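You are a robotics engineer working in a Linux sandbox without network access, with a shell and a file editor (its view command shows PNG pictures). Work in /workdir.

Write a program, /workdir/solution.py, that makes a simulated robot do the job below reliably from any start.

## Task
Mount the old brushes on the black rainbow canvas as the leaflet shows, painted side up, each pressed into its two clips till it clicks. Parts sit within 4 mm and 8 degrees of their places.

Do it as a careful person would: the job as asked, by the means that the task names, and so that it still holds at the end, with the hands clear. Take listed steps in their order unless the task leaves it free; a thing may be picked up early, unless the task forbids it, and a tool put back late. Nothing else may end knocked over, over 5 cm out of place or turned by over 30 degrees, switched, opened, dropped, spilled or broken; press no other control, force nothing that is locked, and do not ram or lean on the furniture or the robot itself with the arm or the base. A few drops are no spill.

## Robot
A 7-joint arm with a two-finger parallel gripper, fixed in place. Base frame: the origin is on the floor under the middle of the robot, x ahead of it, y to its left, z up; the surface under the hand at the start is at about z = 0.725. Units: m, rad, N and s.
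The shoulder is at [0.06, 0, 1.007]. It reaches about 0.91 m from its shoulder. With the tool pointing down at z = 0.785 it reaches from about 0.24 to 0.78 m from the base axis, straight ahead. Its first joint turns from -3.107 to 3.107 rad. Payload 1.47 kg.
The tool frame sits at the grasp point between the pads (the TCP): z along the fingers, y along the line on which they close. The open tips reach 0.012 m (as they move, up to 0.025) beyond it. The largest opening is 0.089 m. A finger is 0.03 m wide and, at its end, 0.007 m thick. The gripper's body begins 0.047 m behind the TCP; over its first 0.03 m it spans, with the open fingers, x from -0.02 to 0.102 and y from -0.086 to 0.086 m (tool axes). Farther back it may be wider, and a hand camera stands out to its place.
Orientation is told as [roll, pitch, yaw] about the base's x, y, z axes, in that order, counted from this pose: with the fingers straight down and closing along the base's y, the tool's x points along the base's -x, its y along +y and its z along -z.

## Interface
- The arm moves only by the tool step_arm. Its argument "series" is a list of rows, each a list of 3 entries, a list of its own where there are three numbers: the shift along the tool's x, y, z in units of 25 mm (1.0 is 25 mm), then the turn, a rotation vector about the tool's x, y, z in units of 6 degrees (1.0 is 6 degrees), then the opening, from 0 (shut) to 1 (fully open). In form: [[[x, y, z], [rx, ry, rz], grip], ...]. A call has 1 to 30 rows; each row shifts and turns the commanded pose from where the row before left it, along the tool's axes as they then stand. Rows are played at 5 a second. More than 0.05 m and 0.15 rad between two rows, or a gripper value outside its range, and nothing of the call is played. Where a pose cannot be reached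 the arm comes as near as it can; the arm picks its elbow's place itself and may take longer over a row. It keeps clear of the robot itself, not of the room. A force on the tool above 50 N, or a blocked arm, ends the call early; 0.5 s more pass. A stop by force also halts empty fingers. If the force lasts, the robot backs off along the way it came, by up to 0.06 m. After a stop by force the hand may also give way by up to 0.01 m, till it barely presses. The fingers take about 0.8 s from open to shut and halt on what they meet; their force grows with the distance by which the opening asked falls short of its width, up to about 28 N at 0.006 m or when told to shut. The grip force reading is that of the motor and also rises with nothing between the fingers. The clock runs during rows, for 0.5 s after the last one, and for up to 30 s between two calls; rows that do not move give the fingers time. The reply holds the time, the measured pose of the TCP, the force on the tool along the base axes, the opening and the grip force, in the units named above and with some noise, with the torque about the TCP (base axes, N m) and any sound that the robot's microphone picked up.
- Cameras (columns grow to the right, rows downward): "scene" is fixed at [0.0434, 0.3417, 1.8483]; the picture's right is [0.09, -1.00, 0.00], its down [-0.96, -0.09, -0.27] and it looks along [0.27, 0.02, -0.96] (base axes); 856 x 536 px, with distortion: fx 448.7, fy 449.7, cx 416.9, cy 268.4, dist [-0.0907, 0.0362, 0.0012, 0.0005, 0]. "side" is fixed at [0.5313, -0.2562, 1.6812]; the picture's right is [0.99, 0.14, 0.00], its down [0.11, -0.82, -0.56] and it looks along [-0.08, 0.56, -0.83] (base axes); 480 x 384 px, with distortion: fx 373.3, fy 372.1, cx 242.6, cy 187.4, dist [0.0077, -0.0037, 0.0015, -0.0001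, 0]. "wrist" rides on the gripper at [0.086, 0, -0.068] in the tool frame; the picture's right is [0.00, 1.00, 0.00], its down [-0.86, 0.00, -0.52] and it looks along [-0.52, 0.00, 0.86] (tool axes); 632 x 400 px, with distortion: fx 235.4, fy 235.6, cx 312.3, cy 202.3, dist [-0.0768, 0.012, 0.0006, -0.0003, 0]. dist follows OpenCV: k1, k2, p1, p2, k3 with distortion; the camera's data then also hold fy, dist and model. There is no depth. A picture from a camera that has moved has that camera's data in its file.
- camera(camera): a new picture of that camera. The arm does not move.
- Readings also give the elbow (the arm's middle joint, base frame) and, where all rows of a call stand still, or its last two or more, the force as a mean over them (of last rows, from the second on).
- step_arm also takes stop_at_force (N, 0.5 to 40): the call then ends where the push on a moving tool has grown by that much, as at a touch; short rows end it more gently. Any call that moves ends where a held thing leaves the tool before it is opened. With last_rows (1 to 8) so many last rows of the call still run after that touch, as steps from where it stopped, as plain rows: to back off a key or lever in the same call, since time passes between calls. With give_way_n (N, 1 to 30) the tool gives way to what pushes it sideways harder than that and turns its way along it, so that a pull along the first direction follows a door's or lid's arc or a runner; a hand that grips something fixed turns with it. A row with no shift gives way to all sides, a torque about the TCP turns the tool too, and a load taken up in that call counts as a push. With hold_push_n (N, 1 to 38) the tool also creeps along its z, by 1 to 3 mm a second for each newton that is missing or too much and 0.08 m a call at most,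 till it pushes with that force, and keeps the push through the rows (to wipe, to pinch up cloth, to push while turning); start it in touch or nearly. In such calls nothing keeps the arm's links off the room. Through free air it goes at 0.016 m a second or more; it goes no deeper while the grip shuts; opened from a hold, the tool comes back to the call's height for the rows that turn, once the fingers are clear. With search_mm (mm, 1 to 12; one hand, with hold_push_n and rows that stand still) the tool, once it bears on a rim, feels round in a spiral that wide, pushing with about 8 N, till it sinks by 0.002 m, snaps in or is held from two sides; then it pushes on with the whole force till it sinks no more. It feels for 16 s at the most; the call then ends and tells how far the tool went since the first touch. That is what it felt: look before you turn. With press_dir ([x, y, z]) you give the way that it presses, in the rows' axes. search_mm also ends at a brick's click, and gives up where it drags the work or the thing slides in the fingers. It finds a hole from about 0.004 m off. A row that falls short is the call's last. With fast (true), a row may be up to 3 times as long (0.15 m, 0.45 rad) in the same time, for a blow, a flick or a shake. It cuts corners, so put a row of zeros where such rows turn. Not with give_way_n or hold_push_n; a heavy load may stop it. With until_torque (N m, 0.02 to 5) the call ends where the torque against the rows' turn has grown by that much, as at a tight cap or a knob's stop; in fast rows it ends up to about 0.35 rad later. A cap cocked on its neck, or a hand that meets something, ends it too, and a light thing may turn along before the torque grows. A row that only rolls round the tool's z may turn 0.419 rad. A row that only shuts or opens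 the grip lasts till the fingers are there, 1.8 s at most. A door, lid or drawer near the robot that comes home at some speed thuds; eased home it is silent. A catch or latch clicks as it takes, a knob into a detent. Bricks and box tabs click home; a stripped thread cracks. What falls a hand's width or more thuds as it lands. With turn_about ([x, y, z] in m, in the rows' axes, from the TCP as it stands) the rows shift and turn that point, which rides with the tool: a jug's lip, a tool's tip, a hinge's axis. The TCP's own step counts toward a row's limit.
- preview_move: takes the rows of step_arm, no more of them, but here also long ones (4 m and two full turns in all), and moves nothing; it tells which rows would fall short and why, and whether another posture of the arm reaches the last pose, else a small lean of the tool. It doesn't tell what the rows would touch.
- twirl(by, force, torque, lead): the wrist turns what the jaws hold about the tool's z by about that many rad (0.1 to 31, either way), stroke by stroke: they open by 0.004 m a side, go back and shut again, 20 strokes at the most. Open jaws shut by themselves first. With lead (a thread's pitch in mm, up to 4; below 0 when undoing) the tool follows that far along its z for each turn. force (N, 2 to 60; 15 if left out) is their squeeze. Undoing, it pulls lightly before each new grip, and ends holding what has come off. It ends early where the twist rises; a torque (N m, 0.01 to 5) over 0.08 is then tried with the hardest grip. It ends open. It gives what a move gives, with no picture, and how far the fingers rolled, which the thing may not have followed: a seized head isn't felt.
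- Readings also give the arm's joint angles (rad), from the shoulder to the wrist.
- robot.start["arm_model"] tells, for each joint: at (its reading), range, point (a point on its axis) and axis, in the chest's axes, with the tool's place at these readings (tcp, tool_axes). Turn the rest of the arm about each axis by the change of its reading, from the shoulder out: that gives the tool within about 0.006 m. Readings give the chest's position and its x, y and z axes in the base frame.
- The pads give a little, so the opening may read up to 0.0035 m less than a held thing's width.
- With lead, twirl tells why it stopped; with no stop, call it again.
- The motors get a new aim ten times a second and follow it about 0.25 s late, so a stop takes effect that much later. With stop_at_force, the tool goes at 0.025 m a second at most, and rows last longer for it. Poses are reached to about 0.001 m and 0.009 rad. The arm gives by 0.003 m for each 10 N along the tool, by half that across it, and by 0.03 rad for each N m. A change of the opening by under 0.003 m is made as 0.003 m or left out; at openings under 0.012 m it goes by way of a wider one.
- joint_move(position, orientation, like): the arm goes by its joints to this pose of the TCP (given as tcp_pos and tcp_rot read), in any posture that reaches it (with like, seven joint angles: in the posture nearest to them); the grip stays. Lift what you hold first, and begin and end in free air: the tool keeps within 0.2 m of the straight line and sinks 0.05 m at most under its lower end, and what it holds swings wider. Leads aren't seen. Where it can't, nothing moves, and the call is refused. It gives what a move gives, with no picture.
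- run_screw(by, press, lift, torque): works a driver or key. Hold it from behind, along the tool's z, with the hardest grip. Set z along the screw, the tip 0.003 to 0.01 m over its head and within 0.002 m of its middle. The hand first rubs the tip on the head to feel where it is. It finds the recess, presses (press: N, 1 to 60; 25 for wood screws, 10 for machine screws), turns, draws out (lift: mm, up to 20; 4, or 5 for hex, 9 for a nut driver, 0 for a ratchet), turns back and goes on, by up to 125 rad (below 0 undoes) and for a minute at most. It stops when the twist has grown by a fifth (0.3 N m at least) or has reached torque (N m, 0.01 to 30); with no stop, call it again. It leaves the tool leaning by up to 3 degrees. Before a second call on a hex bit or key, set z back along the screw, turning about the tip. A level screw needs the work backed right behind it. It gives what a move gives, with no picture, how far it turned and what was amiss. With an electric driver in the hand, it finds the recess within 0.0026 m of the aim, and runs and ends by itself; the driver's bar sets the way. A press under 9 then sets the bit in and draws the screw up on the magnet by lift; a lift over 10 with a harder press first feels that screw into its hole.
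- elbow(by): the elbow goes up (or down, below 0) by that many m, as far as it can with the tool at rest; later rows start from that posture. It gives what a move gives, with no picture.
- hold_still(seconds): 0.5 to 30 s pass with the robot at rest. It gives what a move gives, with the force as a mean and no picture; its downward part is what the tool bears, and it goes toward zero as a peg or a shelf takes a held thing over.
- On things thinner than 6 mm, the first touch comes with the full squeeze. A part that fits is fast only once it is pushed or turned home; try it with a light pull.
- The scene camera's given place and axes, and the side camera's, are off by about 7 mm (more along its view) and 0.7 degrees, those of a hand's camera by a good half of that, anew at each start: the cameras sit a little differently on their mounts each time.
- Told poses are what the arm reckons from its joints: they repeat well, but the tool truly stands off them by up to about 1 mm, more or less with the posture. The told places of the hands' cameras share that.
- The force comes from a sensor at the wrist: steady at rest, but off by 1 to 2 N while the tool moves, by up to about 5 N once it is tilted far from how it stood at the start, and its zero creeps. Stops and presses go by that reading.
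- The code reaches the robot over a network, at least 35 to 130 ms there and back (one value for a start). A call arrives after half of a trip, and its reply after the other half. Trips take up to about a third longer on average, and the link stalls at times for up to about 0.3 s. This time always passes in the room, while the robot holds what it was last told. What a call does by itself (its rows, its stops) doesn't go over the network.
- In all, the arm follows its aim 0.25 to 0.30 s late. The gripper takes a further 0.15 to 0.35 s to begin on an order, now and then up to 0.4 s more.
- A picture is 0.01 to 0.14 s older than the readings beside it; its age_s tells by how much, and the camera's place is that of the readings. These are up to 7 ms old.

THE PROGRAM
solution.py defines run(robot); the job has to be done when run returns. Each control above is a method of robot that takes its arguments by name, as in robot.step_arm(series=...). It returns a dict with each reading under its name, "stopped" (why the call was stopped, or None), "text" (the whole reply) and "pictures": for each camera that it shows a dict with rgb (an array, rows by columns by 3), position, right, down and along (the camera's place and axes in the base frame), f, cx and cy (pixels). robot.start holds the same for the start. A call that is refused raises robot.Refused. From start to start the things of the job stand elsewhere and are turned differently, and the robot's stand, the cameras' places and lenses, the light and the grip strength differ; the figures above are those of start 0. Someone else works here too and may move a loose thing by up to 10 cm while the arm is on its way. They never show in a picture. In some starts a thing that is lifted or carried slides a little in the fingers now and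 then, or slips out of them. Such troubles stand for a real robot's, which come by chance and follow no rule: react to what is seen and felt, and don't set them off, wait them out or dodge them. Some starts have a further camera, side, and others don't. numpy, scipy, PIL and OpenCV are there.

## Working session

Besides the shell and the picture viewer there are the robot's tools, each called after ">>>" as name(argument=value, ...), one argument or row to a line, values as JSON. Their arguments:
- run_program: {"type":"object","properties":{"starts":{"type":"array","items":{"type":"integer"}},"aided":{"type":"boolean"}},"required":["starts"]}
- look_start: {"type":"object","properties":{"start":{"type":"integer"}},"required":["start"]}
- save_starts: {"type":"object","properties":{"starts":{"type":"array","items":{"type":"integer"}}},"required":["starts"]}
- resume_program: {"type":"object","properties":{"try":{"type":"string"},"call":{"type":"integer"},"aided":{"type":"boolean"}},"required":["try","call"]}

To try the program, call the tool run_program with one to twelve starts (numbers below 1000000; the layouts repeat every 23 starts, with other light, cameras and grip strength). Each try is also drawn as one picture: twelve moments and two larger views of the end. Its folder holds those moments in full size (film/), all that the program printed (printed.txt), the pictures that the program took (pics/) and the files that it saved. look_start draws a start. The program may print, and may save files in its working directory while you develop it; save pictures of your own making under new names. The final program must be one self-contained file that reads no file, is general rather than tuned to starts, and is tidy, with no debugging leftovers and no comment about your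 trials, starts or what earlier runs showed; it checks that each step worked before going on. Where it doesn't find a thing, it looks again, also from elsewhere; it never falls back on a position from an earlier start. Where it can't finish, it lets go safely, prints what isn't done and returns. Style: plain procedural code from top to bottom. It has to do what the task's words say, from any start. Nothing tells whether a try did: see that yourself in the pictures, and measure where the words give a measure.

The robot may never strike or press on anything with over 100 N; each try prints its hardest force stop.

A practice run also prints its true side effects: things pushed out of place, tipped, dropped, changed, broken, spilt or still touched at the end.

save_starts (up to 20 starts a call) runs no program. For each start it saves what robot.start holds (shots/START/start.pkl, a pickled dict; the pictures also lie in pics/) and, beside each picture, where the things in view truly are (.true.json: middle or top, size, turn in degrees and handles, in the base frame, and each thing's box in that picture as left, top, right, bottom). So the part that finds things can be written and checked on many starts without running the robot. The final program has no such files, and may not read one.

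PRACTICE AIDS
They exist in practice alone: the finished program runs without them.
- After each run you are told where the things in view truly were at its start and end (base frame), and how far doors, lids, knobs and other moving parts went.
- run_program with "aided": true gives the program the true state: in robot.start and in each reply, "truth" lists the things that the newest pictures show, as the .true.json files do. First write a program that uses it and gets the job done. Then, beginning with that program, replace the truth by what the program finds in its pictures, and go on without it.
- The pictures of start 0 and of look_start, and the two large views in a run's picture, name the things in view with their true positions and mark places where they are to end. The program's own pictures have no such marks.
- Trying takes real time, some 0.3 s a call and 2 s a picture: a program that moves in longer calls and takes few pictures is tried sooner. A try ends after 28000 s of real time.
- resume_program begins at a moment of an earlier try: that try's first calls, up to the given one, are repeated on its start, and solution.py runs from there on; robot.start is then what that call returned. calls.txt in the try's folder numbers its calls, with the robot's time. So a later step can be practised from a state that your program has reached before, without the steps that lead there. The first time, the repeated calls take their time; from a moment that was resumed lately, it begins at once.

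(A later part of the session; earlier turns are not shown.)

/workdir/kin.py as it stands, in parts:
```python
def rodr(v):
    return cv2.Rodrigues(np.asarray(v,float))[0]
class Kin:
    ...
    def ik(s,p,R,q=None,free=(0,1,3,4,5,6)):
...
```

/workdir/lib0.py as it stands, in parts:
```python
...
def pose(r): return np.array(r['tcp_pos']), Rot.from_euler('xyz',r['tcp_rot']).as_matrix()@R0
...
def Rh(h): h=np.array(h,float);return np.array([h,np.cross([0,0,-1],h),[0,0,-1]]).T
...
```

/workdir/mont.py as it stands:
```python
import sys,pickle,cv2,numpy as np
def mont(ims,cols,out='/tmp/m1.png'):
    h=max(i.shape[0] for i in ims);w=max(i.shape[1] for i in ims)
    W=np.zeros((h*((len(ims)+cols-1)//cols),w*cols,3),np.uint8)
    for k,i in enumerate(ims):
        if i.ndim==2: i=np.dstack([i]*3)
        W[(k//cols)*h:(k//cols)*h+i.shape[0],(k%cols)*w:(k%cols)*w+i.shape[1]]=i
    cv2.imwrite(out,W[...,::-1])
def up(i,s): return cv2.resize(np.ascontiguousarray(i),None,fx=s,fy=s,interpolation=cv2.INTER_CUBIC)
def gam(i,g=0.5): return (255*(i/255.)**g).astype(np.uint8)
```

>>> run_program(
  starts=[23,24,25,26,27,28,29,30,31,32,33,34],
  aided=true,
)

```text
start 23: the program ran to its end; ended at 36 s after 25 calls; force stops 0; side effects: none; picture: runs/009_start23/film.png
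truly, at the start (base frame, m): black rainbow canvas middle [0.394, 0.379, 0.744], turned -42.0 degrees; flat green brush middle [0.113, 0.56, 0.749], turned 51.0 degrees; pointed green brush middle [0.127, 0.689, 0.742], turned 27.0 degrees; flat yellow brush middle [0.086, 0.522, 0.749], turned 51.0 degrees; pointed yellow brush middle [0.599, 0.095, 0.749], turned -155.0 degrees; pointed orange brush middle [0.768, 0.168, 0.749], turned -155.0 degrees; flat orange brush middle [0.23, 0.701, 0.749], turned 51.0 degrees; flat red brush middle [0.166, 0.344, 0.731], turned -135.0 degrees; pointed red brush middle [0.147, 0.591, 0.749], turned 51.0 degrees; flat pink brush middle [0.726, 0.15, 0.749], turned -155.0 degrees; pointed pink brush middle [0.491, 0.024, 0.731], turned 35.0 degrees; pointed purple brush middle [0.772, 0.288, 0.731], turned 31.0 degrees; flat purple brush middle [0.643, 0.109, 0.749], turned -155.0 degrees; pointed blue brush middle [0.259, 0.737, 0.749], turned 51.0 degrees; flat blue brush middle [0.559, 0.072, 0.749], turned -155.0 degrees; brush picture leaflet middle [0.589, 0.568, 0.858], turned -45.0 degrees
truly, at the end (base frame, m): black rainbow canvas middle [0.394, 0.379, 0.744], turned -42.0 degrees; flat green brush middle [0.113, 0.56, 0.749], turned 51.0 degrees; pointed green brush middle [0.127, 0.689, 0.742], turned 27.0 degrees; flat yellow brush middle [0.086, 0.522, 0.749], turned 51.0 degrees; pointed yellow brush middle [0.599, 0.095, 0.749], turned -155.0 degrees; pointed orange brush middle [0.768, 0.168, 0.749], turned -155.0 degrees; flat orange brush middle [0.23, 0.701, 0.749], turned 51.0 degrees; flat red brush middle [0.166, 0.344, 0.731], turned -135.0 degrees; pointed red brush middle [0.147, 0.591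, 0.749], turned 51.0 degrees; flat pink brush middle [0.726, 0.15, 0.749], turned -155.0 degrees; pointed pink brush middle [0.491, 0.024, 0.731], turned 35.0 degrees; pointed purple brush middle [0.772, 0.288, 0.731], turned 31.0 degrees; flat purple brush middle [0.643, 0.109, 0.749], turned -155.0 degrees; pointed blue brush middle [0.259, 0.737, 0.749], turned 51.0 degrees; flat blue brush middle [0.559, 0.072, 0.749], turned -155.0 degrees; brush rest middle [0.646, 0.104, 0.735], turned -65.0 degrees

start 24: the program ran to its end; ended at 38 s after 25 calls; force stops 0; side effects: none; picture: runs/009_start24/film.png
truly, at the start (base frame, m): black rainbow canvas middle [0.439, -0.074, 0.744], turned -91.0 degrees; flat green brush middle [0.255, 0.123, 0.731], turned -4.0 degrees; pointed green brush middle [0.446, 0.278, 0.749], turned 3.0 degrees; flat yellow brush middle [0.308, 0.272, 0.749], turned 3.0 degrees; pointed yellow brush middle [0.401, -0.431, 0.749], turned -173.0 degrees; pointed orange brush middle [0.657, -0.441, 0.74], turned -130.0 degrees; flat orange brush middle [0.538, 0.287, 0.749], turned 3.0 degrees; flat red brush middle [0.597, 0.312, 0.749], turned 18.0 degrees; pointed red brush middle [0.4, 0.274, 0.749], turned 3.0 degrees; flat pink brush middle [0.538, -0.418, 0.749], turned -173.0 degrees; pointed pink brush middle [0.309, -0.442, 0.749], turned -173.0 degrees; pointed purple brush middle [0.276, -0.41, 0.731], turned -175.0 degrees; flat purple brush middle [0.447, -0.432, 0.749], turned -173.0 degrees; pointed blue brush middle [0.67, 0.262, 0.731], turned 173.0 degrees; flat blue brush middle [0.355, -0.441, 0.749], turned -173.0 degrees; brush picture leaflet middle [0.693, -0.093, 0.858], turned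 -90.0 degrees
truly, at the end (base frame, m): black rainbow canvas middle [0.439, -0.074, 0.744], turned -91.0 degrees; flat green brush middle [0.255, 0.123, 0.731], turned -4.0 degrees; pointed green brush middle [0.446, 0.278, 0.749], turned 3.0 degrees; flat yellow brush middle [0.308, 0.272, 0.749], turned 3.0 degrees; pointed yellow brush middle [0.401, -0.431, 0.749], turned -173.0 degrees; pointed orange brush middle [0.657, -0.441, 0.74], turned -130.0 degrees; flat orange brush middle [0.538, 0.287, 0.749], turned 3.0 degrees; flat red brush middle [0.597, 0.312, 0.749], turned 18.0 degrees; pointed red brush middle [0.4, 0.274, 0.749], turned 3.0 degrees; flat pink brush middle [0.538, -0.418, 0.749], turned -173.0 degrees; pointed pink brush middle [0.309, -0.442, 0.749], turned -173.0 degrees; pointed purple brush middle [0.276, -0.41, 0.731], turned -175.0 degrees; flat purple brush middle [0.447, -0.432, 0.749], turned -173.0 degrees; pointed blue brush middle [0.67, 0.262, 0.731], turned 173.0 degrees; flat blue brush middle [0.355, -0.441, 0.749], turned -173.0 degrees; brush rest middle [0.448, -0.438, 0.735], turned -83.0 degrees

start 25: the program crashed; ended at 1 s after 2 calls; force stops 0; side effects: none; picture: runs/009_start25/film.png
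truly, at the start (base frame, m): black rainbow canvas middle [0.445, -0.113, 0.744], turned -86.0 degrees; flat green brush middle [0.331, 0.23, 0.749], turned 3.0 degrees; pointed green brush middle [0.42, 0.24, 0.749], turned 3.0 degrees; flat yellow brush middle [0.285, 0.224, 0.749], turned 3.0 degrees; pointed yellow brush middle [0.469, -0.481, 0.749], turned -172.0 degrees; pointed orange brush middle [0.652, -0.462, 0.749], turned -172.0 degrees; flat orange brush middle [0.638, 0.273, 0.731], turned -168.0 degrees; flat red brush middle [0.26, 0.002, 0.731], turned 172.0 degrees; pointed red brush middle [0.502, 0.261, 0.749], turned 2.0 degrees; flat pink brush middle [0.607, -0.466, 0.749], turned -172.0 degrees; pointed pink brush middle [0.252, -0.362, 0.731], turned -174.0 degrees; pointed purple brush middle [0.689, -0.48, 0.731], turned 13.0 degrees; flat purple brush middle [0.516, -0.481, 0.749], turned -172.0 degrees; pointed blue brush middle [0.561, 0.242, 0.749], turned 3.0 degrees; flat blue brush middle [0.424, -0.49, 0.749], turned -172.0 degrees; brush rest middle [0.516, -0.487, 0.735], turned -82.0 degrees
truly, at the end (base frame, m): black rainbow canvas middle [0.445, -0.113, 0.744], turned -86.0 degrees; flat green brush middle [0.331, 0.23, 0.749], turned 3.0 degrees; pointed green brush middle [0.42, 0.24, 0.749], turned 3.0 degrees; flat yellow brush middle [0.285, 0.224, 0.749], turned 3.0 degrees; pointed yellow brush middle [0.469, -0.481, 0.749], turned -172.0 degrees; pointed orange brush middle [0.652, -0.462, 0.749], turned -172.0 degrees; flat orange brush middle [0.638, 0.273, 0.731], turned -168.0 degrees; flat red brush middle [0.26, 0.002, 0.731], turned 172.0 degrees; pointed red brush middle [0.502, 0.261, 0.749],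 turned 2.0 degrees; flat pink brush middle [0.607, -0.466, 0.749], turned -172.0 degrees; pointed pink brush middle [0.252, -0.362, 0.731], turned -174.0 degrees; pointed purple brush middle [0.689, -0.48, 0.731], turned 13.0 degrees; flat purple brush middle [0.516, -0.481, 0.749], turned -172.0 degrees; pointed blue brush middle [0.561, 0.242, 0.749], turned 3.0 degrees; flat blue brush middle [0.424, -0.49, 0.749], turned -172.0 degrees
Traceback (most recent call last):
  File "solution.py", line 82, in run
    R=leanR(rad,rad,25);a.jm(q,R,K.ik(q,R)[0])
                        ~~~~^^^^^^^^^^^^^^^^^^
  File "solution.py", line 35, in jm
    s.r=s.robot.joint_move(position=list(map(float,p)),orientation=list(map(float,Rot.from_matrix(R@R0).as_euler('xyz'))),like=list(map(float,like)));s.cmd=(np.array(p,float),R)
        ~~~~~~~~~~~~~~~~~~^^^^^^^^^^^^^^^^^^^^^^^^^^^^^^^^^^^^^^^^^^^^^^^^^^^^^^^^^^^^^^^^^^^^^^^^^^^^^^^^^^^^^^^^^^^^^^^^^^^^^^^^^^^^^^^^^^^^^^^^^^^
Refused: it found no way there; nothing moved

start 26: the program ran to its end; ended at 36 s after 25 calls; force stops 0; side effects: none; picture: runs/009_start26/film.png
truly, at the start (base frame, m): black rainbow canvas middle [0.318, 0.376, 0.744], turned -45.0 degrees; flat green brush middle [-0.01, 0.572, 0.749], turned 34.0 degrees; pointed green brush middle [0.101, 0.64, 0.749], turned 34.0 degrees; flat yellow brush middle [0.118, 0.336, 0.731], turned -127.0 degrees; pointed yellow brush middle [0.541, 0.089, 0.75], turned 48.0 degrees; pointed orange brush middle [0.679, 0.199, 0.749], turned -135.0 degrees; flat orange brush middle [0.143, 0.673, 0.749], turned 34.0 degrees; flat red brush middle [0.203, 0.738, 0.731], turned -143.0 degrees; pointed red brush middle [0.031, 0.592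, 0.749], turned 34.0 degrees; flat pink brush middle [0.645, 0.168, 0.749], turned -135.0 degrees; pointed pink brush middle [0.52, 0.034, 0.75], turned 52.0 degrees; pointed purple brush middle [0.619, 0.128, 0.749], turned -135.0 degrees; flat purple brush middle [0.581, 0.101, 0.749], turned -135.0 degrees; pointed blue brush middle [0.181, 0.699, 0.749], turned 34.0 degrees; flat blue brush middle [0.397, 0.044, 0.731], turned 42.0 degrees; brush rest middle [0.066, 0.623, 0.735], turned -56.0 degrees
truly, at the end (base frame, m): black rainbow canvas middle [0.318, 0.376, 0.744], turned -45.0 degrees; flat green brush middle [-0.01, 0.572, 0.749], turned 34.0 degrees; pointed green brush middle [0.101, 0.64, 0.749], turned 34.0 degrees; flat yellow brush middle [0.118, 0.336, 0.731], turned -127.0 degrees; pointed yellow brush middle [0.541, 0.089, 0.75], turned 48.0 degrees; pointed orange brush middle [0.679, 0.199, 0.749], turned -135.0 degrees; flat orange brush middle [0.143, 0.673, 0.749], turned 34.0 degrees; flat red brush middle [0.203, 0.738, 0.731], turned -143.0 degrees; pointed red brush middle [0.031, 0.592, 0.749], turned 34.0 degrees; flat pink brush middle [0.645, 0.168, 0.749], turned -135.0 degrees; pointed pink brush middle [0.52, 0.034, 0.75], turned 52.0 degrees; pointed purple brush middle [0.619, 0.128, 0.749], turned -135.0 degrees; flat purple brush middle [0.581, 0.101, 0.749], turned -135.0 degrees; pointed blue brush middle [0.181, 0.699, 0.749], turned 34.0 degrees; flat blue brush middle [0.397, 0.044, 0.731], turned 42.0 degrees; brush rest middle [0.585, 0.097, 0.735], turned -45.0 degrees
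go [0.1135 0.7089 0.925 ] [-90.5016 -89.9027  -0.8259] [1.698, 1.164, 0.517, 0.424, 2.274, -1.415, -2.002]
go [-0.0138  0.5816  0.925 ] [-90.7224 -90.3235  -0.9259] [1.798, 0.654, 0.524, 1.419, 2.332, -1.206, -1.375]
go [0.5726 0.0932 0.943 ] [-92.0584 -91.0573   0.3   ] [1.861, -1.169, -1.239, 2.084, 2.033, -1.206, -3.028]
go [0.6509 0.1715 0.925 ] [-91.5027 -90.9016   0.5741] [2.257, -1.138, -1.433, 1.789, 1.948, -1.171, -2.969]
go [0.5236 0.0442 0.925 ] [-92.1235 -91.1224   0.6741] [1.655, -1.34, -1.154, 2.265, 1.981, -1.29, -3.058]

start 27: the program ran to its end; ended at 35 s after 25 calls; force stops 0; side effects: none; picture: runs/009_start27/film.png
truly, at the start (base frame, m): black rainbow canvas middle [0.431, 0.256, 0.744], turned -47.0 degrees; flat green brush middle [0.138, 0.458, 0.749], turned 45.0 degrees; pointed green brush middle [0.206, 0.52, 0.749], turned 45.0 degrees; flat yellow brush middle [0.062, 0.451, 0.745], turned 44.0 degrees; pointed yellow brush middle [0.639, -0.011, 0.749], turned -139.0 degrees; pointed orange brush middle [0.782, 0.106, 0.749], turned -139.0 degrees; flat orange brush middle [0.269, 0.587, 0.749], turned 45.0 degrees; flat red brush middle [0.238, 0.553, 0.749], turned 45.0 degrees; pointed red brush middle [0.175, 0.486, 0.749], turned 45.0 degrees; flat pink brush middle [0.856, 0.144, 0.731], turned -150.0 degrees; pointed pink brush middle [0.535, -0.09, 0.731], turned 33.0 degrees; pointed purple brush middle [0.718, 0.039, 0.749], turned -139.0 degrees; flat purple brush middle [0.678, 0.015, 0.749], turned -139.0 degrees; pointed blue brush middle [0.328, 0.709, 0.731], turned -65.0 degrees; flat blue brush middle [0.64, -0.082, 0.746], turned 44.0 degrees; brush rest middle [0.682, 0.01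, 0.735], turned -49.0 degrees
truly, at the end (base frame, m): black rainbow canvas middle [0.431, 0.256, 0.744], turned -47.0 degrees; flat green brush middle [0.138, 0.458, 0.749], turned 45.0 degrees; pointed green brush middle [0.206, 0.52, 0.749], turned 45.0 degrees; flat yellow brush middle [0.062, 0.451, 0.745], turned 44.0 degrees; pointed yellow brush middle [0.639, -0.011, 0.749], turned -139.0 degrees; pointed orange brush middle [0.782, 0.106, 0.749], turned -139.0 degrees; flat orange brush middle [0.269, 0.587, 0.749], turned 45.0 degrees; flat red brush middle [0.238, 0.553, 0.749], turned 45.0 degrees; pointed red brush middle [0.175, 0.486, 0.749], turned 45.0 degrees; flat pink brush middle [0.856, 0.144, 0.731], turned -150.0 degrees; pointed pink brush middle [0.535, -0.09, 0.731], turned 33.0 degrees; pointed purple brush middle [0.718, 0.039, 0.749], turned -139.0 degrees; flat purple brush middle [0.678, 0.015, 0.749], turned -139.0 degrees; pointed blue brush middle [0.328, 0.709, 0.731], turned -65.0 degrees; flat blue brush middle [0.64, -0.082, 0.746], turned 44.0 degrees; brush rest middle [0.682, 0.01, 0.735], turned -49.0 degrees
go [0.7566 0.04   0.925 ] [-0.5631 -2.608   1.8741] [0.522, 0.759, -0.81, 1.391, 1.005, 1.059, -1.278]

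start 28: the program crashed; ended at 1 s after 2 calls; force stops 0; side effects: none; picture: runs/009_start28/film.png
truly, at the start (base frame, m): black rainbow canvas middle [0.491, 0.041, 0.744], turned -91.0 degrees; flat green brush middle [0.379, 0.424, 0.749], turned -4.0 degrees; pointed green brush middle [0.47, 0.412, 0.749], turned -4.0 degrees; flat yellow brush middle [0.333, 0.424, 0.749], turned -4.0 degrees; pointed yellow brush middle [0.435, -0.317, 0.749], turned -173.0 degrees; pointed orange brush middle [0.618, -0.298, 0.749], turned -173.0 degrees; flat orange brush middle [0.715, 0.381, 0.731], turned 6.0 degrees; flat red brush middle [0.518, 0.429, 0.749], turned -12.0 degrees; pointed red brush middle [0.424, 0.414, 0.749], turned -4.0 degrees; flat pink brush middle [0.691, -0.335, 0.731], turned -163.0 degrees; pointed pink brush middle [0.344, -0.328, 0.749], turned -173.0 degrees; pointed purple brush middle [0.547, -0.311, 0.749], turned 24.0 degrees; flat purple brush middle [0.481, -0.317, 0.749], turned -173.0 degrees; pointed blue brush middle [0.608, 0.406, 0.749], turned -4.0 degrees; flat blue brush middle [0.311, -0.395, 0.731], turned -167.0 degrees; brush rest middle [0.482, -0.323, 0.735], turned -83.0 degrees
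truly, at the end (base frame, m): black rainbow canvas middle [0.491, 0.041, 0.744], turned -91.0 degrees; flat green brush middle [0.379, 0.424, 0.749], turned -4.0 degrees; pointed green brush middle [0.47, 0.412, 0.749], turned -4.0 degrees; flat yellow brush middle [0.333, 0.424, 0.749], turned -4.0 degrees; pointed yellow brush middle [0.435, -0.317, 0.749], turned -173.0 degrees; pointed orange brush middle [0.618, -0.298, 0.749], turned -173.0 degrees; flat orange brush middle [0.715, 0.381, 0.731], turned 6.0 degrees; flat red brush middle [0.518, 0.429, 0.749], turned -12.0 degrees; pointed red brush middle [0.424, 0.414, 0.749], turned -4.0 degrees; flat pink brush middle [0.691, -0.335, 0.731], turned -163.0 degrees; pointed pink brush middle [0.344, -0.328, 0.749], turned -173.0 degrees; pointed purple brush middle [0.547, -0.311, 0.749], turned 24.0 degrees; flat purple brush middle [0.481, -0.317, 0.749], turned -173.0 degrees; pointed blue brush middle [0.608, 0.406, 0.749], turned -4.0 degrees; flat blue brush middle [0.311, -0.395, 0.731], turned -167.0 degrees; brush rest middle [0.482, -0.323, 0.735], turned -83.0 degrees
Traceback (most recent call last):
  File "solution.py", line 82, in run
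    R=leanR(rad,rad,25);a.jm(q,R,K.ik(q,R)[0])
                        ~~~~^^^^^^^^^^^^^^^^^^
  File "solution.py", line 35, in jm
    s.r=s.robot.joint_move(position=list(map(float,p)),orientation=list(map(float,Rot.from_matrix(R@R0).as_euler('xyz'))),like=list(map(float,like)));s.cmd=(np.array(p,float),R)
        ~~~~~~~~~~~~~~~~~~^^^^^^^^^^^^^^^^^^^^^^^^^^^^^^^^^^^^^^^^^^^^^^^^^^^^^^^^^^^^^^^^^^^^^^^^^^^^^^^^^^^^^^^^^^^^^^^^^^^^^^^^^^^^^^^^^^^^^^^^^^^
Refused: it found no way there; nothing moved

start 29: the program ran to its end; ended at 38 s after 25 calls; force stops 0; side effects: none; picture: runs/009_start29/film.png
truly, at the start (base frame, m): black rainbow canvas middle [0.435, -0.115, 0.744], turned -90.0 degrees; flat green brush middle [0.341, 0.297, 0.749], turned -14.0 degrees; pointed green brush middle [0.429, 0.271, 0.749], turned -14.0 degrees; flat yellow brush middle [0.287, 0.395, 0.74], turned 4.0 degrees; pointed yellow brush middle [0.273, -0.3, 0.731], turned -2.0 degrees; pointed orange brush middle [0.629, -0.468, 0.731], turned -169.0 degrees; flat orange brush middle [0.519, 0.253, 0.749], turned -14.0 degrees; flat red brush middle [0.474, 0.261, 0.749], turned -14.0 degrees; pointed red brush middle [0.384, 0.28, 0.749], turned -14.0 degrees; flat pink brush middle [0.528, -0.456, 0.749], turned 179.0 degrees; pointed pink brush middle [0.286, -0.513, 0.744], turned -16.0 degrees; pointed purple brush middle [0.482, -0.465, 0.749], turned 179.0 degrees; flat purple brush middle [0.436, -0.456, 0.749], turned 179.0 degrees; pointed blue brush middle [0.647, 0.288, 0.731], turned 40.0 degrees; flat blue brush middle [0.345, -0.452, 0.749], turned 179.0 degrees; brush rest middle [0.43, 0.276, 0.735], turned -104.0 degrees
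truly, at the end (base frame, m): black rainbow canvas middle [0.435, -0.115, 0.744], turned -90.0 degrees; flat green brush middle [0.341, 0.297, 0.749], turned -14.0 degrees; pointed green brush middle [0.429, 0.271, 0.749], turned -14.0 degrees; flat yellow brush middle [0.287, 0.395, 0.74], turned 4.0 degrees; pointed yellow brush middle [0.273, -0.3, 0.731], turned -2.0 degrees; pointed orange brush middle [0.629, -0.468, 0.731], turned -169.0 degrees; flat orange brush middle [0.519, 0.253, 0.749], turned -14.0 degrees; flat red brush middle [0.474, 0.261, 0.749], turned -14.0 degrees; pointed red brush middle [0.384, 0.28, 0.749], turned -14.0 degrees; flat pink brush middle [0.528, -0.456, 0.749], turned 179.0 degrees; pointed pink brush middle [0.286, -0.513, 0.744], turned -16.0 degrees; pointed purple brush middle [0.482, -0.465, 0.749], turned 179.0 degrees; flat purple brush middle [0.436, -0.456, 0.749], turned 179.0 degrees; pointed blue brush middle [0.647, 0.288, 0.731], turned 40.0 degrees; flat blue brush middle [0.345, -0.452, 0.749], turned 179.0 degrees; brush rest middle [0.436, -0.462, 0.735], turned -91.0 degrees

start 30: the program crashed; ended at 1 s after 2 calls; force stops 0; side effects: none; picture: runs/009_start30/film.png
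truly, at the start (base frame, m): black rainbow canvas middle [0.423, 0.035, 0.744], turned -97.0 degrees; flat green brush middle [0.261, 0.39, 0.731], turned 2.0 degrees; pointed green brush middle [0.44, 0.365, 0.749], turned 0.0 degrees; flat yellow brush middle [0.302, 0.366, 0.749], turned 0.0 degrees; pointed yellow brush middle [0.387, -0.291, 0.749], turned 175.0 degrees; pointed orange brush middle [0.561, -0.351, 0.748], turned -176.0 degrees; flat orange brush middle [0.641, 0.406, 0.731], turned -171.0 degrees; flat red brush middle [0.485, 0.433, 0.743], turned -172.0 degrees; pointed red brush middle [0.36, 0.461, 0.74], turned 168.0 degrees; flat pink brush middle [0.621, -0.323, 0.731], turned 180.0 degrees; pointed pink brush middle [0.283, -0.314, 0.748], turned 14.0 degrees; pointed purple brush middle [0.478, -0.312, 0.749], turned 175.0 degrees; flat purple brush middle [0.433, -0.301, 0.749], turned 175.0 degrees; pointed blue brush middle [0.578, 0.369, 0.749], turned 0.0 degrees; flat blue brush middle [0.341, -0.291, 0.749], turned 175.0 degrees; brush rest middle [0.432, -0.307, 0.735], turned -95.0 degrees
truly, at the end (base frame, m): black rainbow canvas middle [0.423, 0.035, 0.744], turned -97.0 degrees; flat green brush middle [0.261, 0.39, 0.731], turned 2.0 degrees; pointed green brush middle [0.44, 0.365, 0.749], turned 0.0 degrees; flat yellow brush middle [0.302, 0.366, 0.749], turned 0.0 degrees; pointed yellow brush middle [0.387, -0.291, 0.749], turned 175.0 degrees; pointed orange brush middle [0.561, -0.351, 0.748], turned -176.0 degrees; flat orange brush middle [0.641, 0.406, 0.731], turned -171.0 degrees; flat red brush middle [0.485, 0.433, 0.743], turned -172.0 degrees; pointed red brush middle [0.36, 0.461, 0.74], turned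 168.0 degrees; flat pink brush middle [0.621, -0.323, 0.731], turned 180.0 degrees; pointed pink brush middle [0.283, -0.314, 0.748], turned 14.0 degrees; pointed purple brush middle [0.478, -0.312, 0.749], turned 175.0 degrees; flat purple brush middle [0.433, -0.301, 0.749], turned 175.0 degrees; pointed blue brush middle [0.578, 0.369, 0.749], turned 0.0 degrees; flat blue brush middle [0.341, -0.291, 0.749], turned 175.0 degrees; brush rest middle [0.432, -0.307, 0.735], turned -95.0 degrees
Traceback (most recent call last):
  File "solution.py", line 82, in run
    R=leanR(rad,rad,25);a.jm(q,R,K.ik(q,R)[0])
                        ~~~~^^^^^^^^^^^^^^^^^^
  File "solution.py", line 35, in jm
    s.r=s.robot.joint_move(position=list(map(float,p)),orientation=list(map(float,Rot.from_matrix(R@R0).as_euler('xyz'))),like=list(map(float,like)));s.cmd=(np.array(p,float),R)
        ~~~~~~~~~~~~~~~~~~^^^^^^^^^^^^^^^^^^^^^^^^^^^^^^^^^^^^^^^^^^^^^^^^^^^^^^^^^^^^^^^^^^^^^^^^^^^^^^^^^^^^^^^^^^^^^^^^^^^^^^^^^^^^^^^^^^^^^^^^^^^
Refused: it found no way there; nothing moved

start 31: the program ran to its end; ended at 32 s after 25 calls; force stops 0; side effects: none; picture: runs/009_start31/film.png
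truly, at the start (base frame, m): black rainbow canvas middle [0.397, 0.232, 0.744], turned -45.0 degrees; flat green brush middle [0.26, 0.687, 0.731], turned -137.0 degrees; pointed green brush middle [0.185, 0.492, 0.749], turned 52.0 degrees; flat yellow brush middle [0.099, 0.384, 0.749], turned 52.0 degrees; pointed yellow brush middle [0.644, -0.02, 0.749], turned -138.0 degrees; pointed orange brush middle [0.822, 0.172, 0.731], turned -133.0 degrees; flat orange brush middle [0.239, 0.567, 0.749], turned 52.0 degrees; flat red brush middle [0.213, 0.529, 0.749], turned 52.0 degrees; pointed red brush middle [0.158, 0.455, 0.749], turned 52.0 degrees; flat pink brush middle [0.748, 0.07, 0.749], turned -138.0 degrees; pointed pink brush middle [0.581, -0.147, 0.731], turned -113.0 degrees; pointed purple brush middle [0.79, 0.156, 0.731], turned -132.0 degrees; flat purple brush middle [0.682, 0.006, 0.749], turned -138.0 degrees; pointed blue brush middle [0.267, 0.603, 0.749], turned 52.0 degrees; flat blue brush middle [0.612, -0.054, 0.749], turned -138.0 degrees; brush picture leaflet middle [0.589, 0.436, 0.858], turned -49.0 degrees
truly, at the end (base frame, m): black rainbow canvas middle [0.397, 0.232, 0.744], turned -45.0 degrees; flat green brush middle [0.26, 0.687, 0.731], turned -137.0 degrees; pointed green brush middle [0.185, 0.492, 0.749], turned 52.0 degrees; flat yellow brush middle [0.099, 0.384, 0.749], turned 52.0 degrees; pointed yellow brush middle [0.644, -0.02, 0.749], turned -138.0 degrees; pointed orange brush middle [0.822, 0.172, 0.731], turned -133.0 degrees; flat orange brush middle [0.239, 0.567, 0.749], turned 52.0 degrees; flat red brush middle [0.213, 0.529, 0.749], turned 52.0 degrees; pointed red brush middle [0.158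, 0.455, 0.749], turned 52.0 degrees; flat pink brush middle [0.748, 0.07, 0.749], turned -138.0 degrees; pointed pink brush middle [0.581, -0.147, 0.731], turned -113.0 degrees; pointed purple brush middle [0.79, 0.156, 0.731], turned -132.0 degrees; flat purple brush middle [0.682, 0.006, 0.749], turned -138.0 degrees; pointed blue brush middle [0.267, 0.603, 0.749], turned 52.0 degrees; flat blue brush middle [0.612, -0.054, 0.749], turned -138.0 degrees; brush rest middle [0.686, 0.002, 0.735], turned -48.0 degrees
go [ 0.6516 -0.0508  0.943 ] [-78.6584  64.5427  -2.5   ] [2.32, -1.6, -1.052, 1.695, 1.566, -1.653, -3.065]
go [0.7299 0.0275 0.925 ] [-141.3027    3.9984   12.2741] [2.396, -1.6, -1.054, 1.62, 1.525, -1.653, -3.061]
go [ 0.6026 -0.0998  0.925 ] [-117.9235   31.5776   11.5741] [1.936, -1.651, -1.03, 2.039, 1.716, -1.653, -3.065]

start 32: the program crashed; ended at 2 s after 2 calls; force stops 0; side effects: none; picture: runs/009_start32/film.png
truly, at the start (base frame, m): black rainbow canvas middle [0.435, -0.115, 0.744], turned -90.0 degrees; flat green brush middle [0.339, 0.253, 0.749], turned -2.0 degrees; pointed green brush middle [0.431, 0.245, 0.749], turned -2.0 degrees; flat yellow brush middle [0.264, 0.266, 0.731], turned 177.0 degrees; pointed yellow brush middle [0.45, -0.445, 0.75], turned 175.0 degrees; pointed orange brush middle [0.674, -0.527, 0.731], turned 157.0 degrees; flat orange brush middle [0.523, 0.246, 0.749], turned -2.0 degrees; flat red brush middle [0.654, 0.239, 0.731], turned -22.0 degrees; pointed red brush middle [0.474, 0.288, 0.747], turned 0.0 degrees; flat pink brush middle [0.587, -0.488, 0.749], turned 171.0 degrees; pointed pink brush middle [0.36, -0.447, 0.749], turned 171.0 degrees; pointed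 purple brush middle [0.54, -0.491, 0.749], turned 171.0 degrees; flat purple brush middle [0.495, -0.476, 0.749], turned 171.0 degrees; pointed blue brush middle [0.569, 0.245, 0.749], turned -2.0 degrees; flat blue brush middle [0.405, -0.459, 0.749], turned 171.0 degrees; brush rest middle [0.494, -0.482, 0.735], turned -99.0 degrees
truly, at the end (base frame, m): black rainbow canvas middle [0.435, -0.115, 0.744], turned -90.0 degrees; flat green brush middle [0.339, 0.253, 0.749], turned -2.0 degrees; pointed green brush middle [0.431, 0.245, 0.749], turned -2.0 degrees; flat yellow brush middle [0.264, 0.266, 0.731], turned 177.0 degrees; pointed yellow brush middle [0.45, -0.445, 0.75], turned 175.0 degrees; pointed orange brush middle [0.674, -0.527, 0.731], turned 157.0 degrees; flat orange brush middle [0.523, 0.246, 0.749], turned -2.0 degrees; flat red brush middle [0.654, 0.239, 0.731], turned -22.0 degrees; pointed red brush middle [0.474, 0.288, 0.747], turned 0.0 degrees; flat pink brush middle [0.587, -0.488, 0.749], turned 171.0 degrees; pointed pink brush middle [0.36, -0.447, 0.749], turned 171.0 degrees; pointed purple brush middle [0.54, -0.491, 0.749], turned 171.0 degrees; flat purple brush middle [0.495, -0.476, 0.749], turned 171.0 degrees; pointed blue brush middle [0.569, 0.245, 0.749], turned -2.0 degrees; flat blue brush middle [0.405, -0.459, 0.749], turned 171.0 degrees
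Traceback (most recent call last):
  File "solution.py", line 82, in run
    R=leanR(rad,rad,25);a.jm(q,R,K.ik(q,R)[0])
                        ~~~~^^^^^^^^^^^^^^^^^^
  File "solution.py", line 35, in jm
    s.r=s.robot.joint_move(position=list(map(float,p)),orientation=list(map(float,Rot.from_matrix(R@R0).as_euler('xyz'))),like=list(map(float,like)));s.cmd=(np.array(p,float),R)
        ~~~~~~~~~~~~~~~~~~^^^^^^^^^^^^^^^^^^^^^^^^^^^^^^^^^^^^^^^^^^^^^^^^^^^^^^^^^^^^^^^^^^^^^^^^^^^^^^^^^^^^^^^^^^^^^^^^^^^^^^^^^^^^^^^^^^^^^^^^^^^
Refused: it found no way there; nothing moved

start 33: the program ran to its end; ended at 38 s after 25 calls; force stops 0; side effects: none; picture: runs/009_start33/film.png
truly, at the start (base frame, m): black rainbow canvas middle [0.39, 0.297, 0.744], turned -42.0 degrees; flat green brush middle [0.08, 0.467, 0.749], turned 65.0 degrees; pointed green brush middle [0.123, 0.548, 0.749], turned 65.0 degrees; flat yellow brush middle [0.063, 0.423, 0.749], turned 65.0 degrees; pointed yellow brush middle [0.786, 0.083, 0.74], turned 45.0 degrees; pointed orange brush middle [0.801, 0.204, 0.731], turned 67.0 degrees; flat orange brush middle [0.159, 0.633, 0.749], turned 65.0 degrees; flat red brush middle [0.142, 0.59, 0.749], turned 65.0 degrees; pointed red brush middle [0.105, 0.505, 0.749], turned 65.0 degrees; flat pink brush middle [0.691, 0.124, 0.749], turned -134.0 degrees; pointed pink brush middle [0.529, -0.04, 0.749], turned -134.0 degrees; pointed purple brush middle [0.667, 0.083, 0.749], turned -134.0 degrees; flat purple brush middle [0.423, 0.007, 0.731], turned -139.0 degrees; pointed blue brush middle [0.288, 0.654, 0.731], turned -133.0 degrees; flat blue brush middle [0.564, -0.01, 0.749], turned -134.0 degrees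; brush rest middle [0.634, 0.051, 0.735], turned -44.0 degrees
truly, at the end (base frame, m): black rainbow canvas middle [0.39, 0.297, 0.744], turned -42.0 degrees; flat green brush middle [0.08, 0.467, 0.749], turned 65.0 degrees; pointed green brush middle [0.123, 0.548, 0.749], turned 65.0 degrees; flat yellow brush middle [0.063, 0.423, 0.749], turned 65.0 degrees; pointed yellow brush middle [0.786, 0.083, 0.74], turned 45.0 degrees; pointed orange brush middle [0.801, 0.204, 0.731], turned 67.0 degrees; flat orange brush middle [0.159, 0.633, 0.749], turned 65.0 degrees; flat red brush middle [0.142, 0.59, 0.749], turned 65.0 degrees; pointed red brush middle [0.105, 0.505, 0.749], turned 65.0 degrees; flat pink brush middle [0.691, 0.124, 0.749], turned -134.0 degrees; pointed pink brush middle [0.529, -0.04, 0.749], turned -134.0 degrees; pointed purple brush middle [0.667, 0.083, 0.749], turned -134.0 degrees; flat purple brush middle [0.423, 0.007, 0.731], turned -139.0 degrees; pointed blue brush middle [0.288, 0.654, 0.731], turned -133.0 degrees; flat blue brush middle [0.564, -0.01, 0.749], turned -134.0 degrees; brush rest middle [0.634, 0.051, 0.735], turned -44.0 degrees

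start 34: the program ran to its end; ended at 38 s after 25 calls; force stops 0; side effects: none; picture: runs/009_start34/film.png
truly, at the start (base frame, m): black rainbow canvas middle [0.379, 0.373, 0.744], turned -44.0 degrees; flat green brush middle [-0.011, 0.59, 0.74], turned 50.0 degrees; pointed green brush middle [0.152, 0.632, 0.749], turned 47.0 degrees; flat yellow brush middle [0.061, 0.44, 0.731], turned 43.0 degrees; pointed yellow brush middle [0.574, 0.12, 0.749], turned -140.0 degrees; pointed orange brush middle [0.718, 0.235, 0.749], turned -140.0 degrees; flat orange brush middle [0.212, 0.702, 0.749], turned 47.0 degrees; flat red brush middle [0.183, 0.666, 0.749], turned 47.0 degrees; pointed red brush middle [0.1, 0.585, 0.749], turned -141.0 degrees; flat pink brush middle [0.791, 0.27, 0.731], turned -157.0 degrees; pointed pink brush middle [0.555, -0.019, 0.741], turned -150.0 degrees; pointed purple brush middle [0.653, 0.169, 0.749], turned -140.0 degrees; flat purple brush middle [0.613, 0.145, 0.749], turned -140.0 degrees; pointed blue brush middle [0.243, 0.736, 0.749], turned 47.0 degrees; flat blue brush middle [0.541, 0.088, 0.749], turned -140.0 degrees; brush rest middle [0.148, 0.635, 0.735], turned -43.0 degrees
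truly, at the end (base frame, m): black rainbow canvas middle [0.379, 0.373, 0.744], turned -44.0 degrees; flat green brush middle [-0.011, 0.59, 0.74], turned 50.0 degrees; pointed green brush middle [0.152, 0.632, 0.749], turned 47.0 degrees; flat yellow brush middle [0.061, 0.44, 0.731], turned 43.0 degrees; pointed yellow brush middle [0.574, 0.12, 0.749], turned -140.0 degrees; pointed orange brush middle [0.718, 0.235, 0.749], turned -140.0 degrees; flat orange brush middle [0.212, 0.702, 0.749], turned 47.0 degrees; flat red brush middle [0.183, 0.666, 0.749], turned 47.0 degrees; pointed red brush middle [0.1, 0.585, 0.749], turned -141.0 degrees; flat pink brush middle [0.791, 0.27, 0.731], turned -157.0 degrees; pointed pink brush middle [0.555, -0.019, 0.741], turned -150.0 degrees; pointed purple brush middle [0.653, 0.169, 0.749], turned -140.0 degrees; flat purple brush middle [0.613, 0.145, 0.749], turned -140.0 degrees; pointed blue brush middle [0.243, 0.736, 0.749], turned 47.0 degrees; flat blue brush middle [0.541, 0.088, 0.749], turned -140.0 degrees; brush rest middle [0.617, 0.14, 0.735], turned -50.0 degrees
```

```bash
cd /workdir; ls; cat > o2.py <<'EOF'
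from geo import *
exec(open('kin.py').read())
for s in (23,26,31,29):
    L=pickle.load(open(f'runs/009_start{s}/log.pkl','rb'))
    print(s)
    for l in L: print('  ',l[0],l[3]['tcp_pos'],l[3]['joint angles'])
def unit(v): v=np.array(v,float);return v/np.linalg.norm(v)
for s in range(23):
    st=pickle.load(open(f'shots/{s}/start.pkl','rb'));K=Kin(st)
    p,R=pose(st);rad=unit([p[0]-.06,p[1],0]);q=np.r_[np.array([.06,0])+rad[:2]*0.33,1.10]
    R=rodr(np.cross(rad,[0,0,1])*np.radians(25))@Rh(rad)
    print(s,st['joint angles'],*K.ik(q,R))
EOF
python3 o2.py
```

```text
ba0.py
d22.npy
ex1.py
ex2.py
ex3.py
ex4.py
ex5.py
ex6.py
geo.py
kin.py
lib0.py
mont.py
o1.py
ortho0.py
pics
plotlay.py
reach.py
runs
shots
solution.py
start0
truth.py
23
   start [0.2903, 0.3168, 1.0118] [0.937, -0.288, 0.005, 2.208, 0.002, 1.22, -2.206]
   high [0.254, 0.2669, 1.1005] [0.92, -0.869, 0.012, 2.503, 0.019, 1.072, -0.016]
   scene [0.254, 0.2669, 1.1005] [0.92, -0.869, 0.012, 2.503, 0.019, 1.072, -0.016]
   cal [0.3756, 0.3585, 0.9492] [0.841, -0.162, 0.009, 2.396, -0.007, 0.56, 0.021]
   cal [0.3955, 0.3743, 0.8953] [0.789, 0.15, 0.145, 2.105, -0.367, 0.853, 1.557]
   cal [0.3892, 0.3803, 0.8948] [0.503, 0.15, 0.276, 2.115, 0.288, 0.822, -1.477]
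   cal [0.4168, 0.4049, 0.845] [0.817, 0.374, 0.035, 1.92, -0.019, 0.848, 0.024]
   cal [0.3593, 0.3406, 0.808] [1.0, 0.182, -0.154, 2.758, -0.037, -0.408, 0.054]
   survey [0.0526, 0.5669, 0.9241] [2.484, 0.279, -0.862, 2.058, -0.188, 0.611, 0.977]
   survey [0.1722, 0.7014, 0.9249] [1.864, 0.695, -0.539, 1.421, 0.112, 0.749, 0.588]
   survey2 [0.0528, 0.5675, 0.924] [2.306, 0.241, -0.672, 2.051, -0.291, 0.625, 1.049]
   survey [0.7363, 0.1912, 0.9266] [2.58, -1.009, -1.93, 1.421, -0.866, 0.927, -0.185]
   survey [0.6152, 0.058, 0.9263] [1.861, -0.885, -1.632, 2.046, -0.846, 0.806, -0.262]
26
   start [0.1319, 0.3965, 1.0647] [1.365, -0.26, 0.023, 2.032, 0.007, 1.368, -1.752]
   high [0.1185, 0.3243, 1.0999] [1.36, -0.871, 0.021, 2.505, 0.028, 1.073, -0.026]
   scene [0.1185, 0.3243, 1.0999] [1.36, -0.871, 0.021, 2.505, 0.028, 1.073, -0.026]
   cal [0.2986, 0.3567, 0.9494] [0.981, -0.328, 0.023, 2.546, -0.117, 0.586, 0.305]
   cal [0.3192, 0.3705, 0.8952] [0.77, 0.026, 0.302, 2.246, -0.36, 0.885, 1.74]
   cal [0.314, 0.3771, 0.8955] [0.862, -0.024, 0.031, 2.327, 0.351, 0.754, -1.361]
   cal [0.3423, 0.3999, 0.845] [1.052, 0.23, -0.099, 2.129, 0.028, 0.785, 0.155]
   cal [0.2824, 0.3401, 0.808] [2.402, 0.433, -1.475, 2.864, -0.613, -0.469, 0.93]
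   survey [-0.0132, 0.5823, 0.9243] [1.672, 0.869, 0.461, 1.0, 2.346, -1.248, -1.738]
   survey [0.023, 0.619, 0.9242] [1.698, 1.164, 0.517, 0.424, 2.274, -1.415, -2.002]
   survey2 [-0.1045, 0.4913, 0.9241] [1.798, 0.654, 0.524, 1.419, 2.332, -1.206, -1.375]
   survey [0.5594, 0.0806, 0.9256] [2.257, -1.138, -1.433, 1.789, 1.948, -1.171, -2.969]
   survey [0.4315, -0.0469, 0.9257] [1.655, -1.34, -1.154, 2.265, 1.981, -1.29, -3.058]
31
   start [0.3894, 0.25, 1.0543] [0.705, -0.223, -0.049, 2.026, -0.012, 1.339, -2.482]
   high [0.3226, 0.1994, 1.1001] [0.641, -0.869, 0.005, 2.503, 0.009, 1.073, -0.005]
   scene [0.3226, 0.1994, 1.1001] [0.641, -0.869, 0.005, 2.503, 0.009, 1.073, -0.005]
   cal [0.3775, 0.213, 0.9492] [0.689, -0.511, -0.131, 2.686, 0.026, 0.627, -0.241]
   cal [0.398, 0.2272, 0.8943] [0.257, -0.197, 0.428, 2.501, -0.239, 0.714, 1.288]
   cal [0.3919, 0.2337, 0.895] [0.752, -0.127, -0.251, 2.417, 0.307, 0.852, -1.709]
   cal [0.4209, 0.256, 0.8444] [0.744, 0.094, -0.127, 2.316, 0.017, 0.733, -0.183]
   cal [0.3592, 0.1956, 0.8073] [2.028, -0.421, -1.426, 3.037, 0.518, -0.51, -0.838]
   survey [0.0649, 0.4384, 0.9244] [2.119, 0.229, -0.335, 1.941, 2.717, -0.791, -1.854]
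   survey [0.1928, 0.5651, 0.9249] [1.477, 0.641, 0.014, 1.271, 2.779, -0.92, -2.264]
   survey2 [0.0649, 0.4376, 0.9251] [1.749, 0.213, 0.094, 1.957, 2.587, -0.826, -1.737]
   survey [0.5886, 0.0315, 0.9373] [2.396, -1.6, -1.054, 1.62, 1.525, -1.653, -3.061]
   survey [0.4847, -0.0682, 0.9366] [1.936, -1.651, -1.03, 2.039, 1.716, -1.653, -3.065]
29
   start [0.4443, 0.2883, 1.0149] [0.6, 0.009, 0.044, 1.892, 0.0, 1.241, -2.498]
   high [0.324, 0.1982, 1.1] [0.641, -0.871, 0.003, 2.506, 0.0, 1.068, -0.002]
   scene [0.324, 0.1982, 1.1] [0.641, -0.871, 0.003, 2.506, 0.0, 1.068, -0.002]
   cal [0.4072, -0.1152, 0.9497] [0.154, -0.654, -0.532, 2.717, -0.318, 0.689, -0.122]
   cal [0.4321, -0.1191, 0.8952] [-0.175, -0.251, -0.045, 2.569, -0.36, 0.714, 1.262]
   cal [0.4325, -0.1104, 0.8955] [0.606, -0.302, -0.995, 2.454, 0.014, 0.859, -1.595]
   cal [0.469, -0.1157, 0.8456] [0.501, 0.054, -0.777, 2.381, 0.054, 0.721, -0.316]
   cal [0.3833, -0.1141, 0.8081] [0.75, -0.295, -1.405, 3.091, -0.26, -0.389, -0.456]
   survey [0.3465, 0.2642, 0.9247] [0.595, -0.405, 0.272, 2.663, -0.387, 0.616, 1.152]
   survey [0.5256, 0.2649, 0.9253] [0.415, 0.063, 0.154, 2.224, -0.483, 0.534, 0.944]
   survey2 [0.3458, 0.265, 0.925] [0.623, -0.403, 0.248, 2.663, -0.407, 0.621, 1.168]
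   survey [0.5236, -0.4957, 0.9266] [1.443, -0.946, -1.965, 1.473, -0.656, 0.929, -0.548]
   survey [0.3446, -0.4954, 0.9255] [0.824, -0.857, -1.735, 1.895, -0.602, 0.895, -0.749]
0 [1.175, 0.047, 0.051, 1.77, -0.003, 1.323, -1.916] [ 1.2237 -0.8699  0.      2.5047 -0.0004  1.0704  0.0007] 4.875749098024828e-05
1 [-0.539, 0.016, -0.019, 1.881, 0.0, 1.246, 2.583] [-0.5596 -0.8694  0.      2.5046  0.0002  1.0699 -0.0004] 4.8339978082133954e-05
2 [0.585, -0.084, 0.002, 2.026, 0.0, 1.201, -2.555] [ 0.5851 -0.8693  0.      2.5042 -0.0002  1.0704  0.0004] 4.82338686257219e-05
3 [1.59, -0.159, 0.017, 1.951, 0.003, 1.347, -1.536] [ 1.6105 -0.8694  0.      2.5045 -0.0004  1.07    0.0008] 4.8319392245497614e-05
4 [0.721, 0.031, 0.028, 1.798, 0.0, 1.314, -2.389] [ 0.7509 -0.8691  0.      2.5045 -0.0005  1.0699  0.001 ] 4.794258128577744e-05
5 [1.299, -0.531, -0.658, 2.133, -0.321, 1.45, -2.393] [ 0.4374 -0.8688  0.      2.5042 -0.      1.0698 -0.    ] 4.764490681010485e-05
6 [1.504, -0.768, -1.054, 2.201, -0.658, 1.424, -2.426] [ 0.1398 -0.8694  0.      2.5048  0.      1.0699 -0.0003] 4.82323130933507e-05
7 [0.6, -0.091, 0.0, 1.984, 0.0, 1.248, -2.541] [ 0.5986 -0.8695  0.      2.5043  0.0005  1.0703 -0.0011] 4.843234626193823e-05
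8 [1.417, -0.813, -0.972, 2.185, -0.646, 1.51, -2.464] [ 0.082  -0.8696  0.      2.5041 -0.0005  1.0708  0.0012] 4.866474575260864e-05
9 [-1.173, 0.037, 0.494, 1.883, -0.019, 1.229, 2.47] [-0.6874 -0.8689  0.      2.5039 -0.      1.0702  0.0001] 4.786883413848231e-05
10 [1.426, 1.084, -2.03, 2.131, 0.922, 1.656, 2.293] [-0.0752 -0.8703  0.      2.5048  0.0003  1.0707 -0.0006] 4.9275219962367885e-05
11 [1.58, -0.354, 0.017, 2.234, 0.005, 1.26, -1.55] [ 1.5983 -0.8695  0.      2.5043 -0.0001  1.0704 -0.0001] 4.850009358311646e-05
12 [1.101, -0.061, 0.051, 1.855, 0.003, 1.347, -1.99] [ 1.155  -0.8696  0.      2.5051 -0.0001  1.0699  0.0004] 4.850027437232715e-05
13 [1.176, -0.639, -0.609, 2.18, -0.349, 1.513, -2.454] [ 0.3245 -0.8691  0.      2.5039 -0.0002  1.0704  0.0005] 4.8016078714101435e-05
14 [1.201, -0.62, -0.586, 2.183, -0.328, 1.497, -2.41] [ 0.3905 -0.8695  0.      2.5042  0.0002  1.0705 -0.0003] 4.850906455827033e-05
15 [1.223, -0.009, 0.021, 1.866, 0.0, 1.283, -1.897] [ 1.2431 -0.8686  0.      2.5039  0.0004  1.0701 -0.0011] 4.753409392926584e-05
16 [0.918, -0.271, 0.012, 2.086, 0.003, 1.326, -2.211] [ 0.9334 -0.8699  0.      2.5044 -0.0002  1.0706  0.0004] 4.891901096233417e-05
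17 [1.354, -0.515, -0.785, 2.152, -0.363, 1.382, -2.433] [ 0.3758 -0.8697  0.      2.5046 -0.0003  1.0702  0.0008] 4.861897510241792e-05
18 [-1.799, -0.874, 1.145, 2.157, 0.778, 1.48, 2.208] [-0.2823 -0.8697  0.      2.5049  0.      1.0699 -0.0001] 4.8567709949483314e-05
19 [1.798, -0.993, -1.258, 1.847, -0.932, 1.67, -2.513] [-0.0572 -0.8693  0.      2.5046 -0.0005  1.0699  0.001 ] 4.823726095512937e-05
20 [0.443, 0.045, 0.148, 1.981, -0.007, 1.115, -2.545] [ 0.5896 -0.8688  0.      2.5045  0.0002  1.0696 -0.0003] 4.760820946759309e-05
21 [0.641, -0.079, -0.005, 1.901, 0.0, 1.318, -2.505] [ 0.6338 -0.869   0.      2.5041  0.0005  1.0701 -0.001 ] 4.791593998190223e-05
22 [-1.679, -0.777, 1.054, 2.023, 0.654, 1.571, 2.361] [-0.2005 -0.8697  0.      2.5045  0.0002  1.0704 -0.0006] 4.8696808083086505e-05
```

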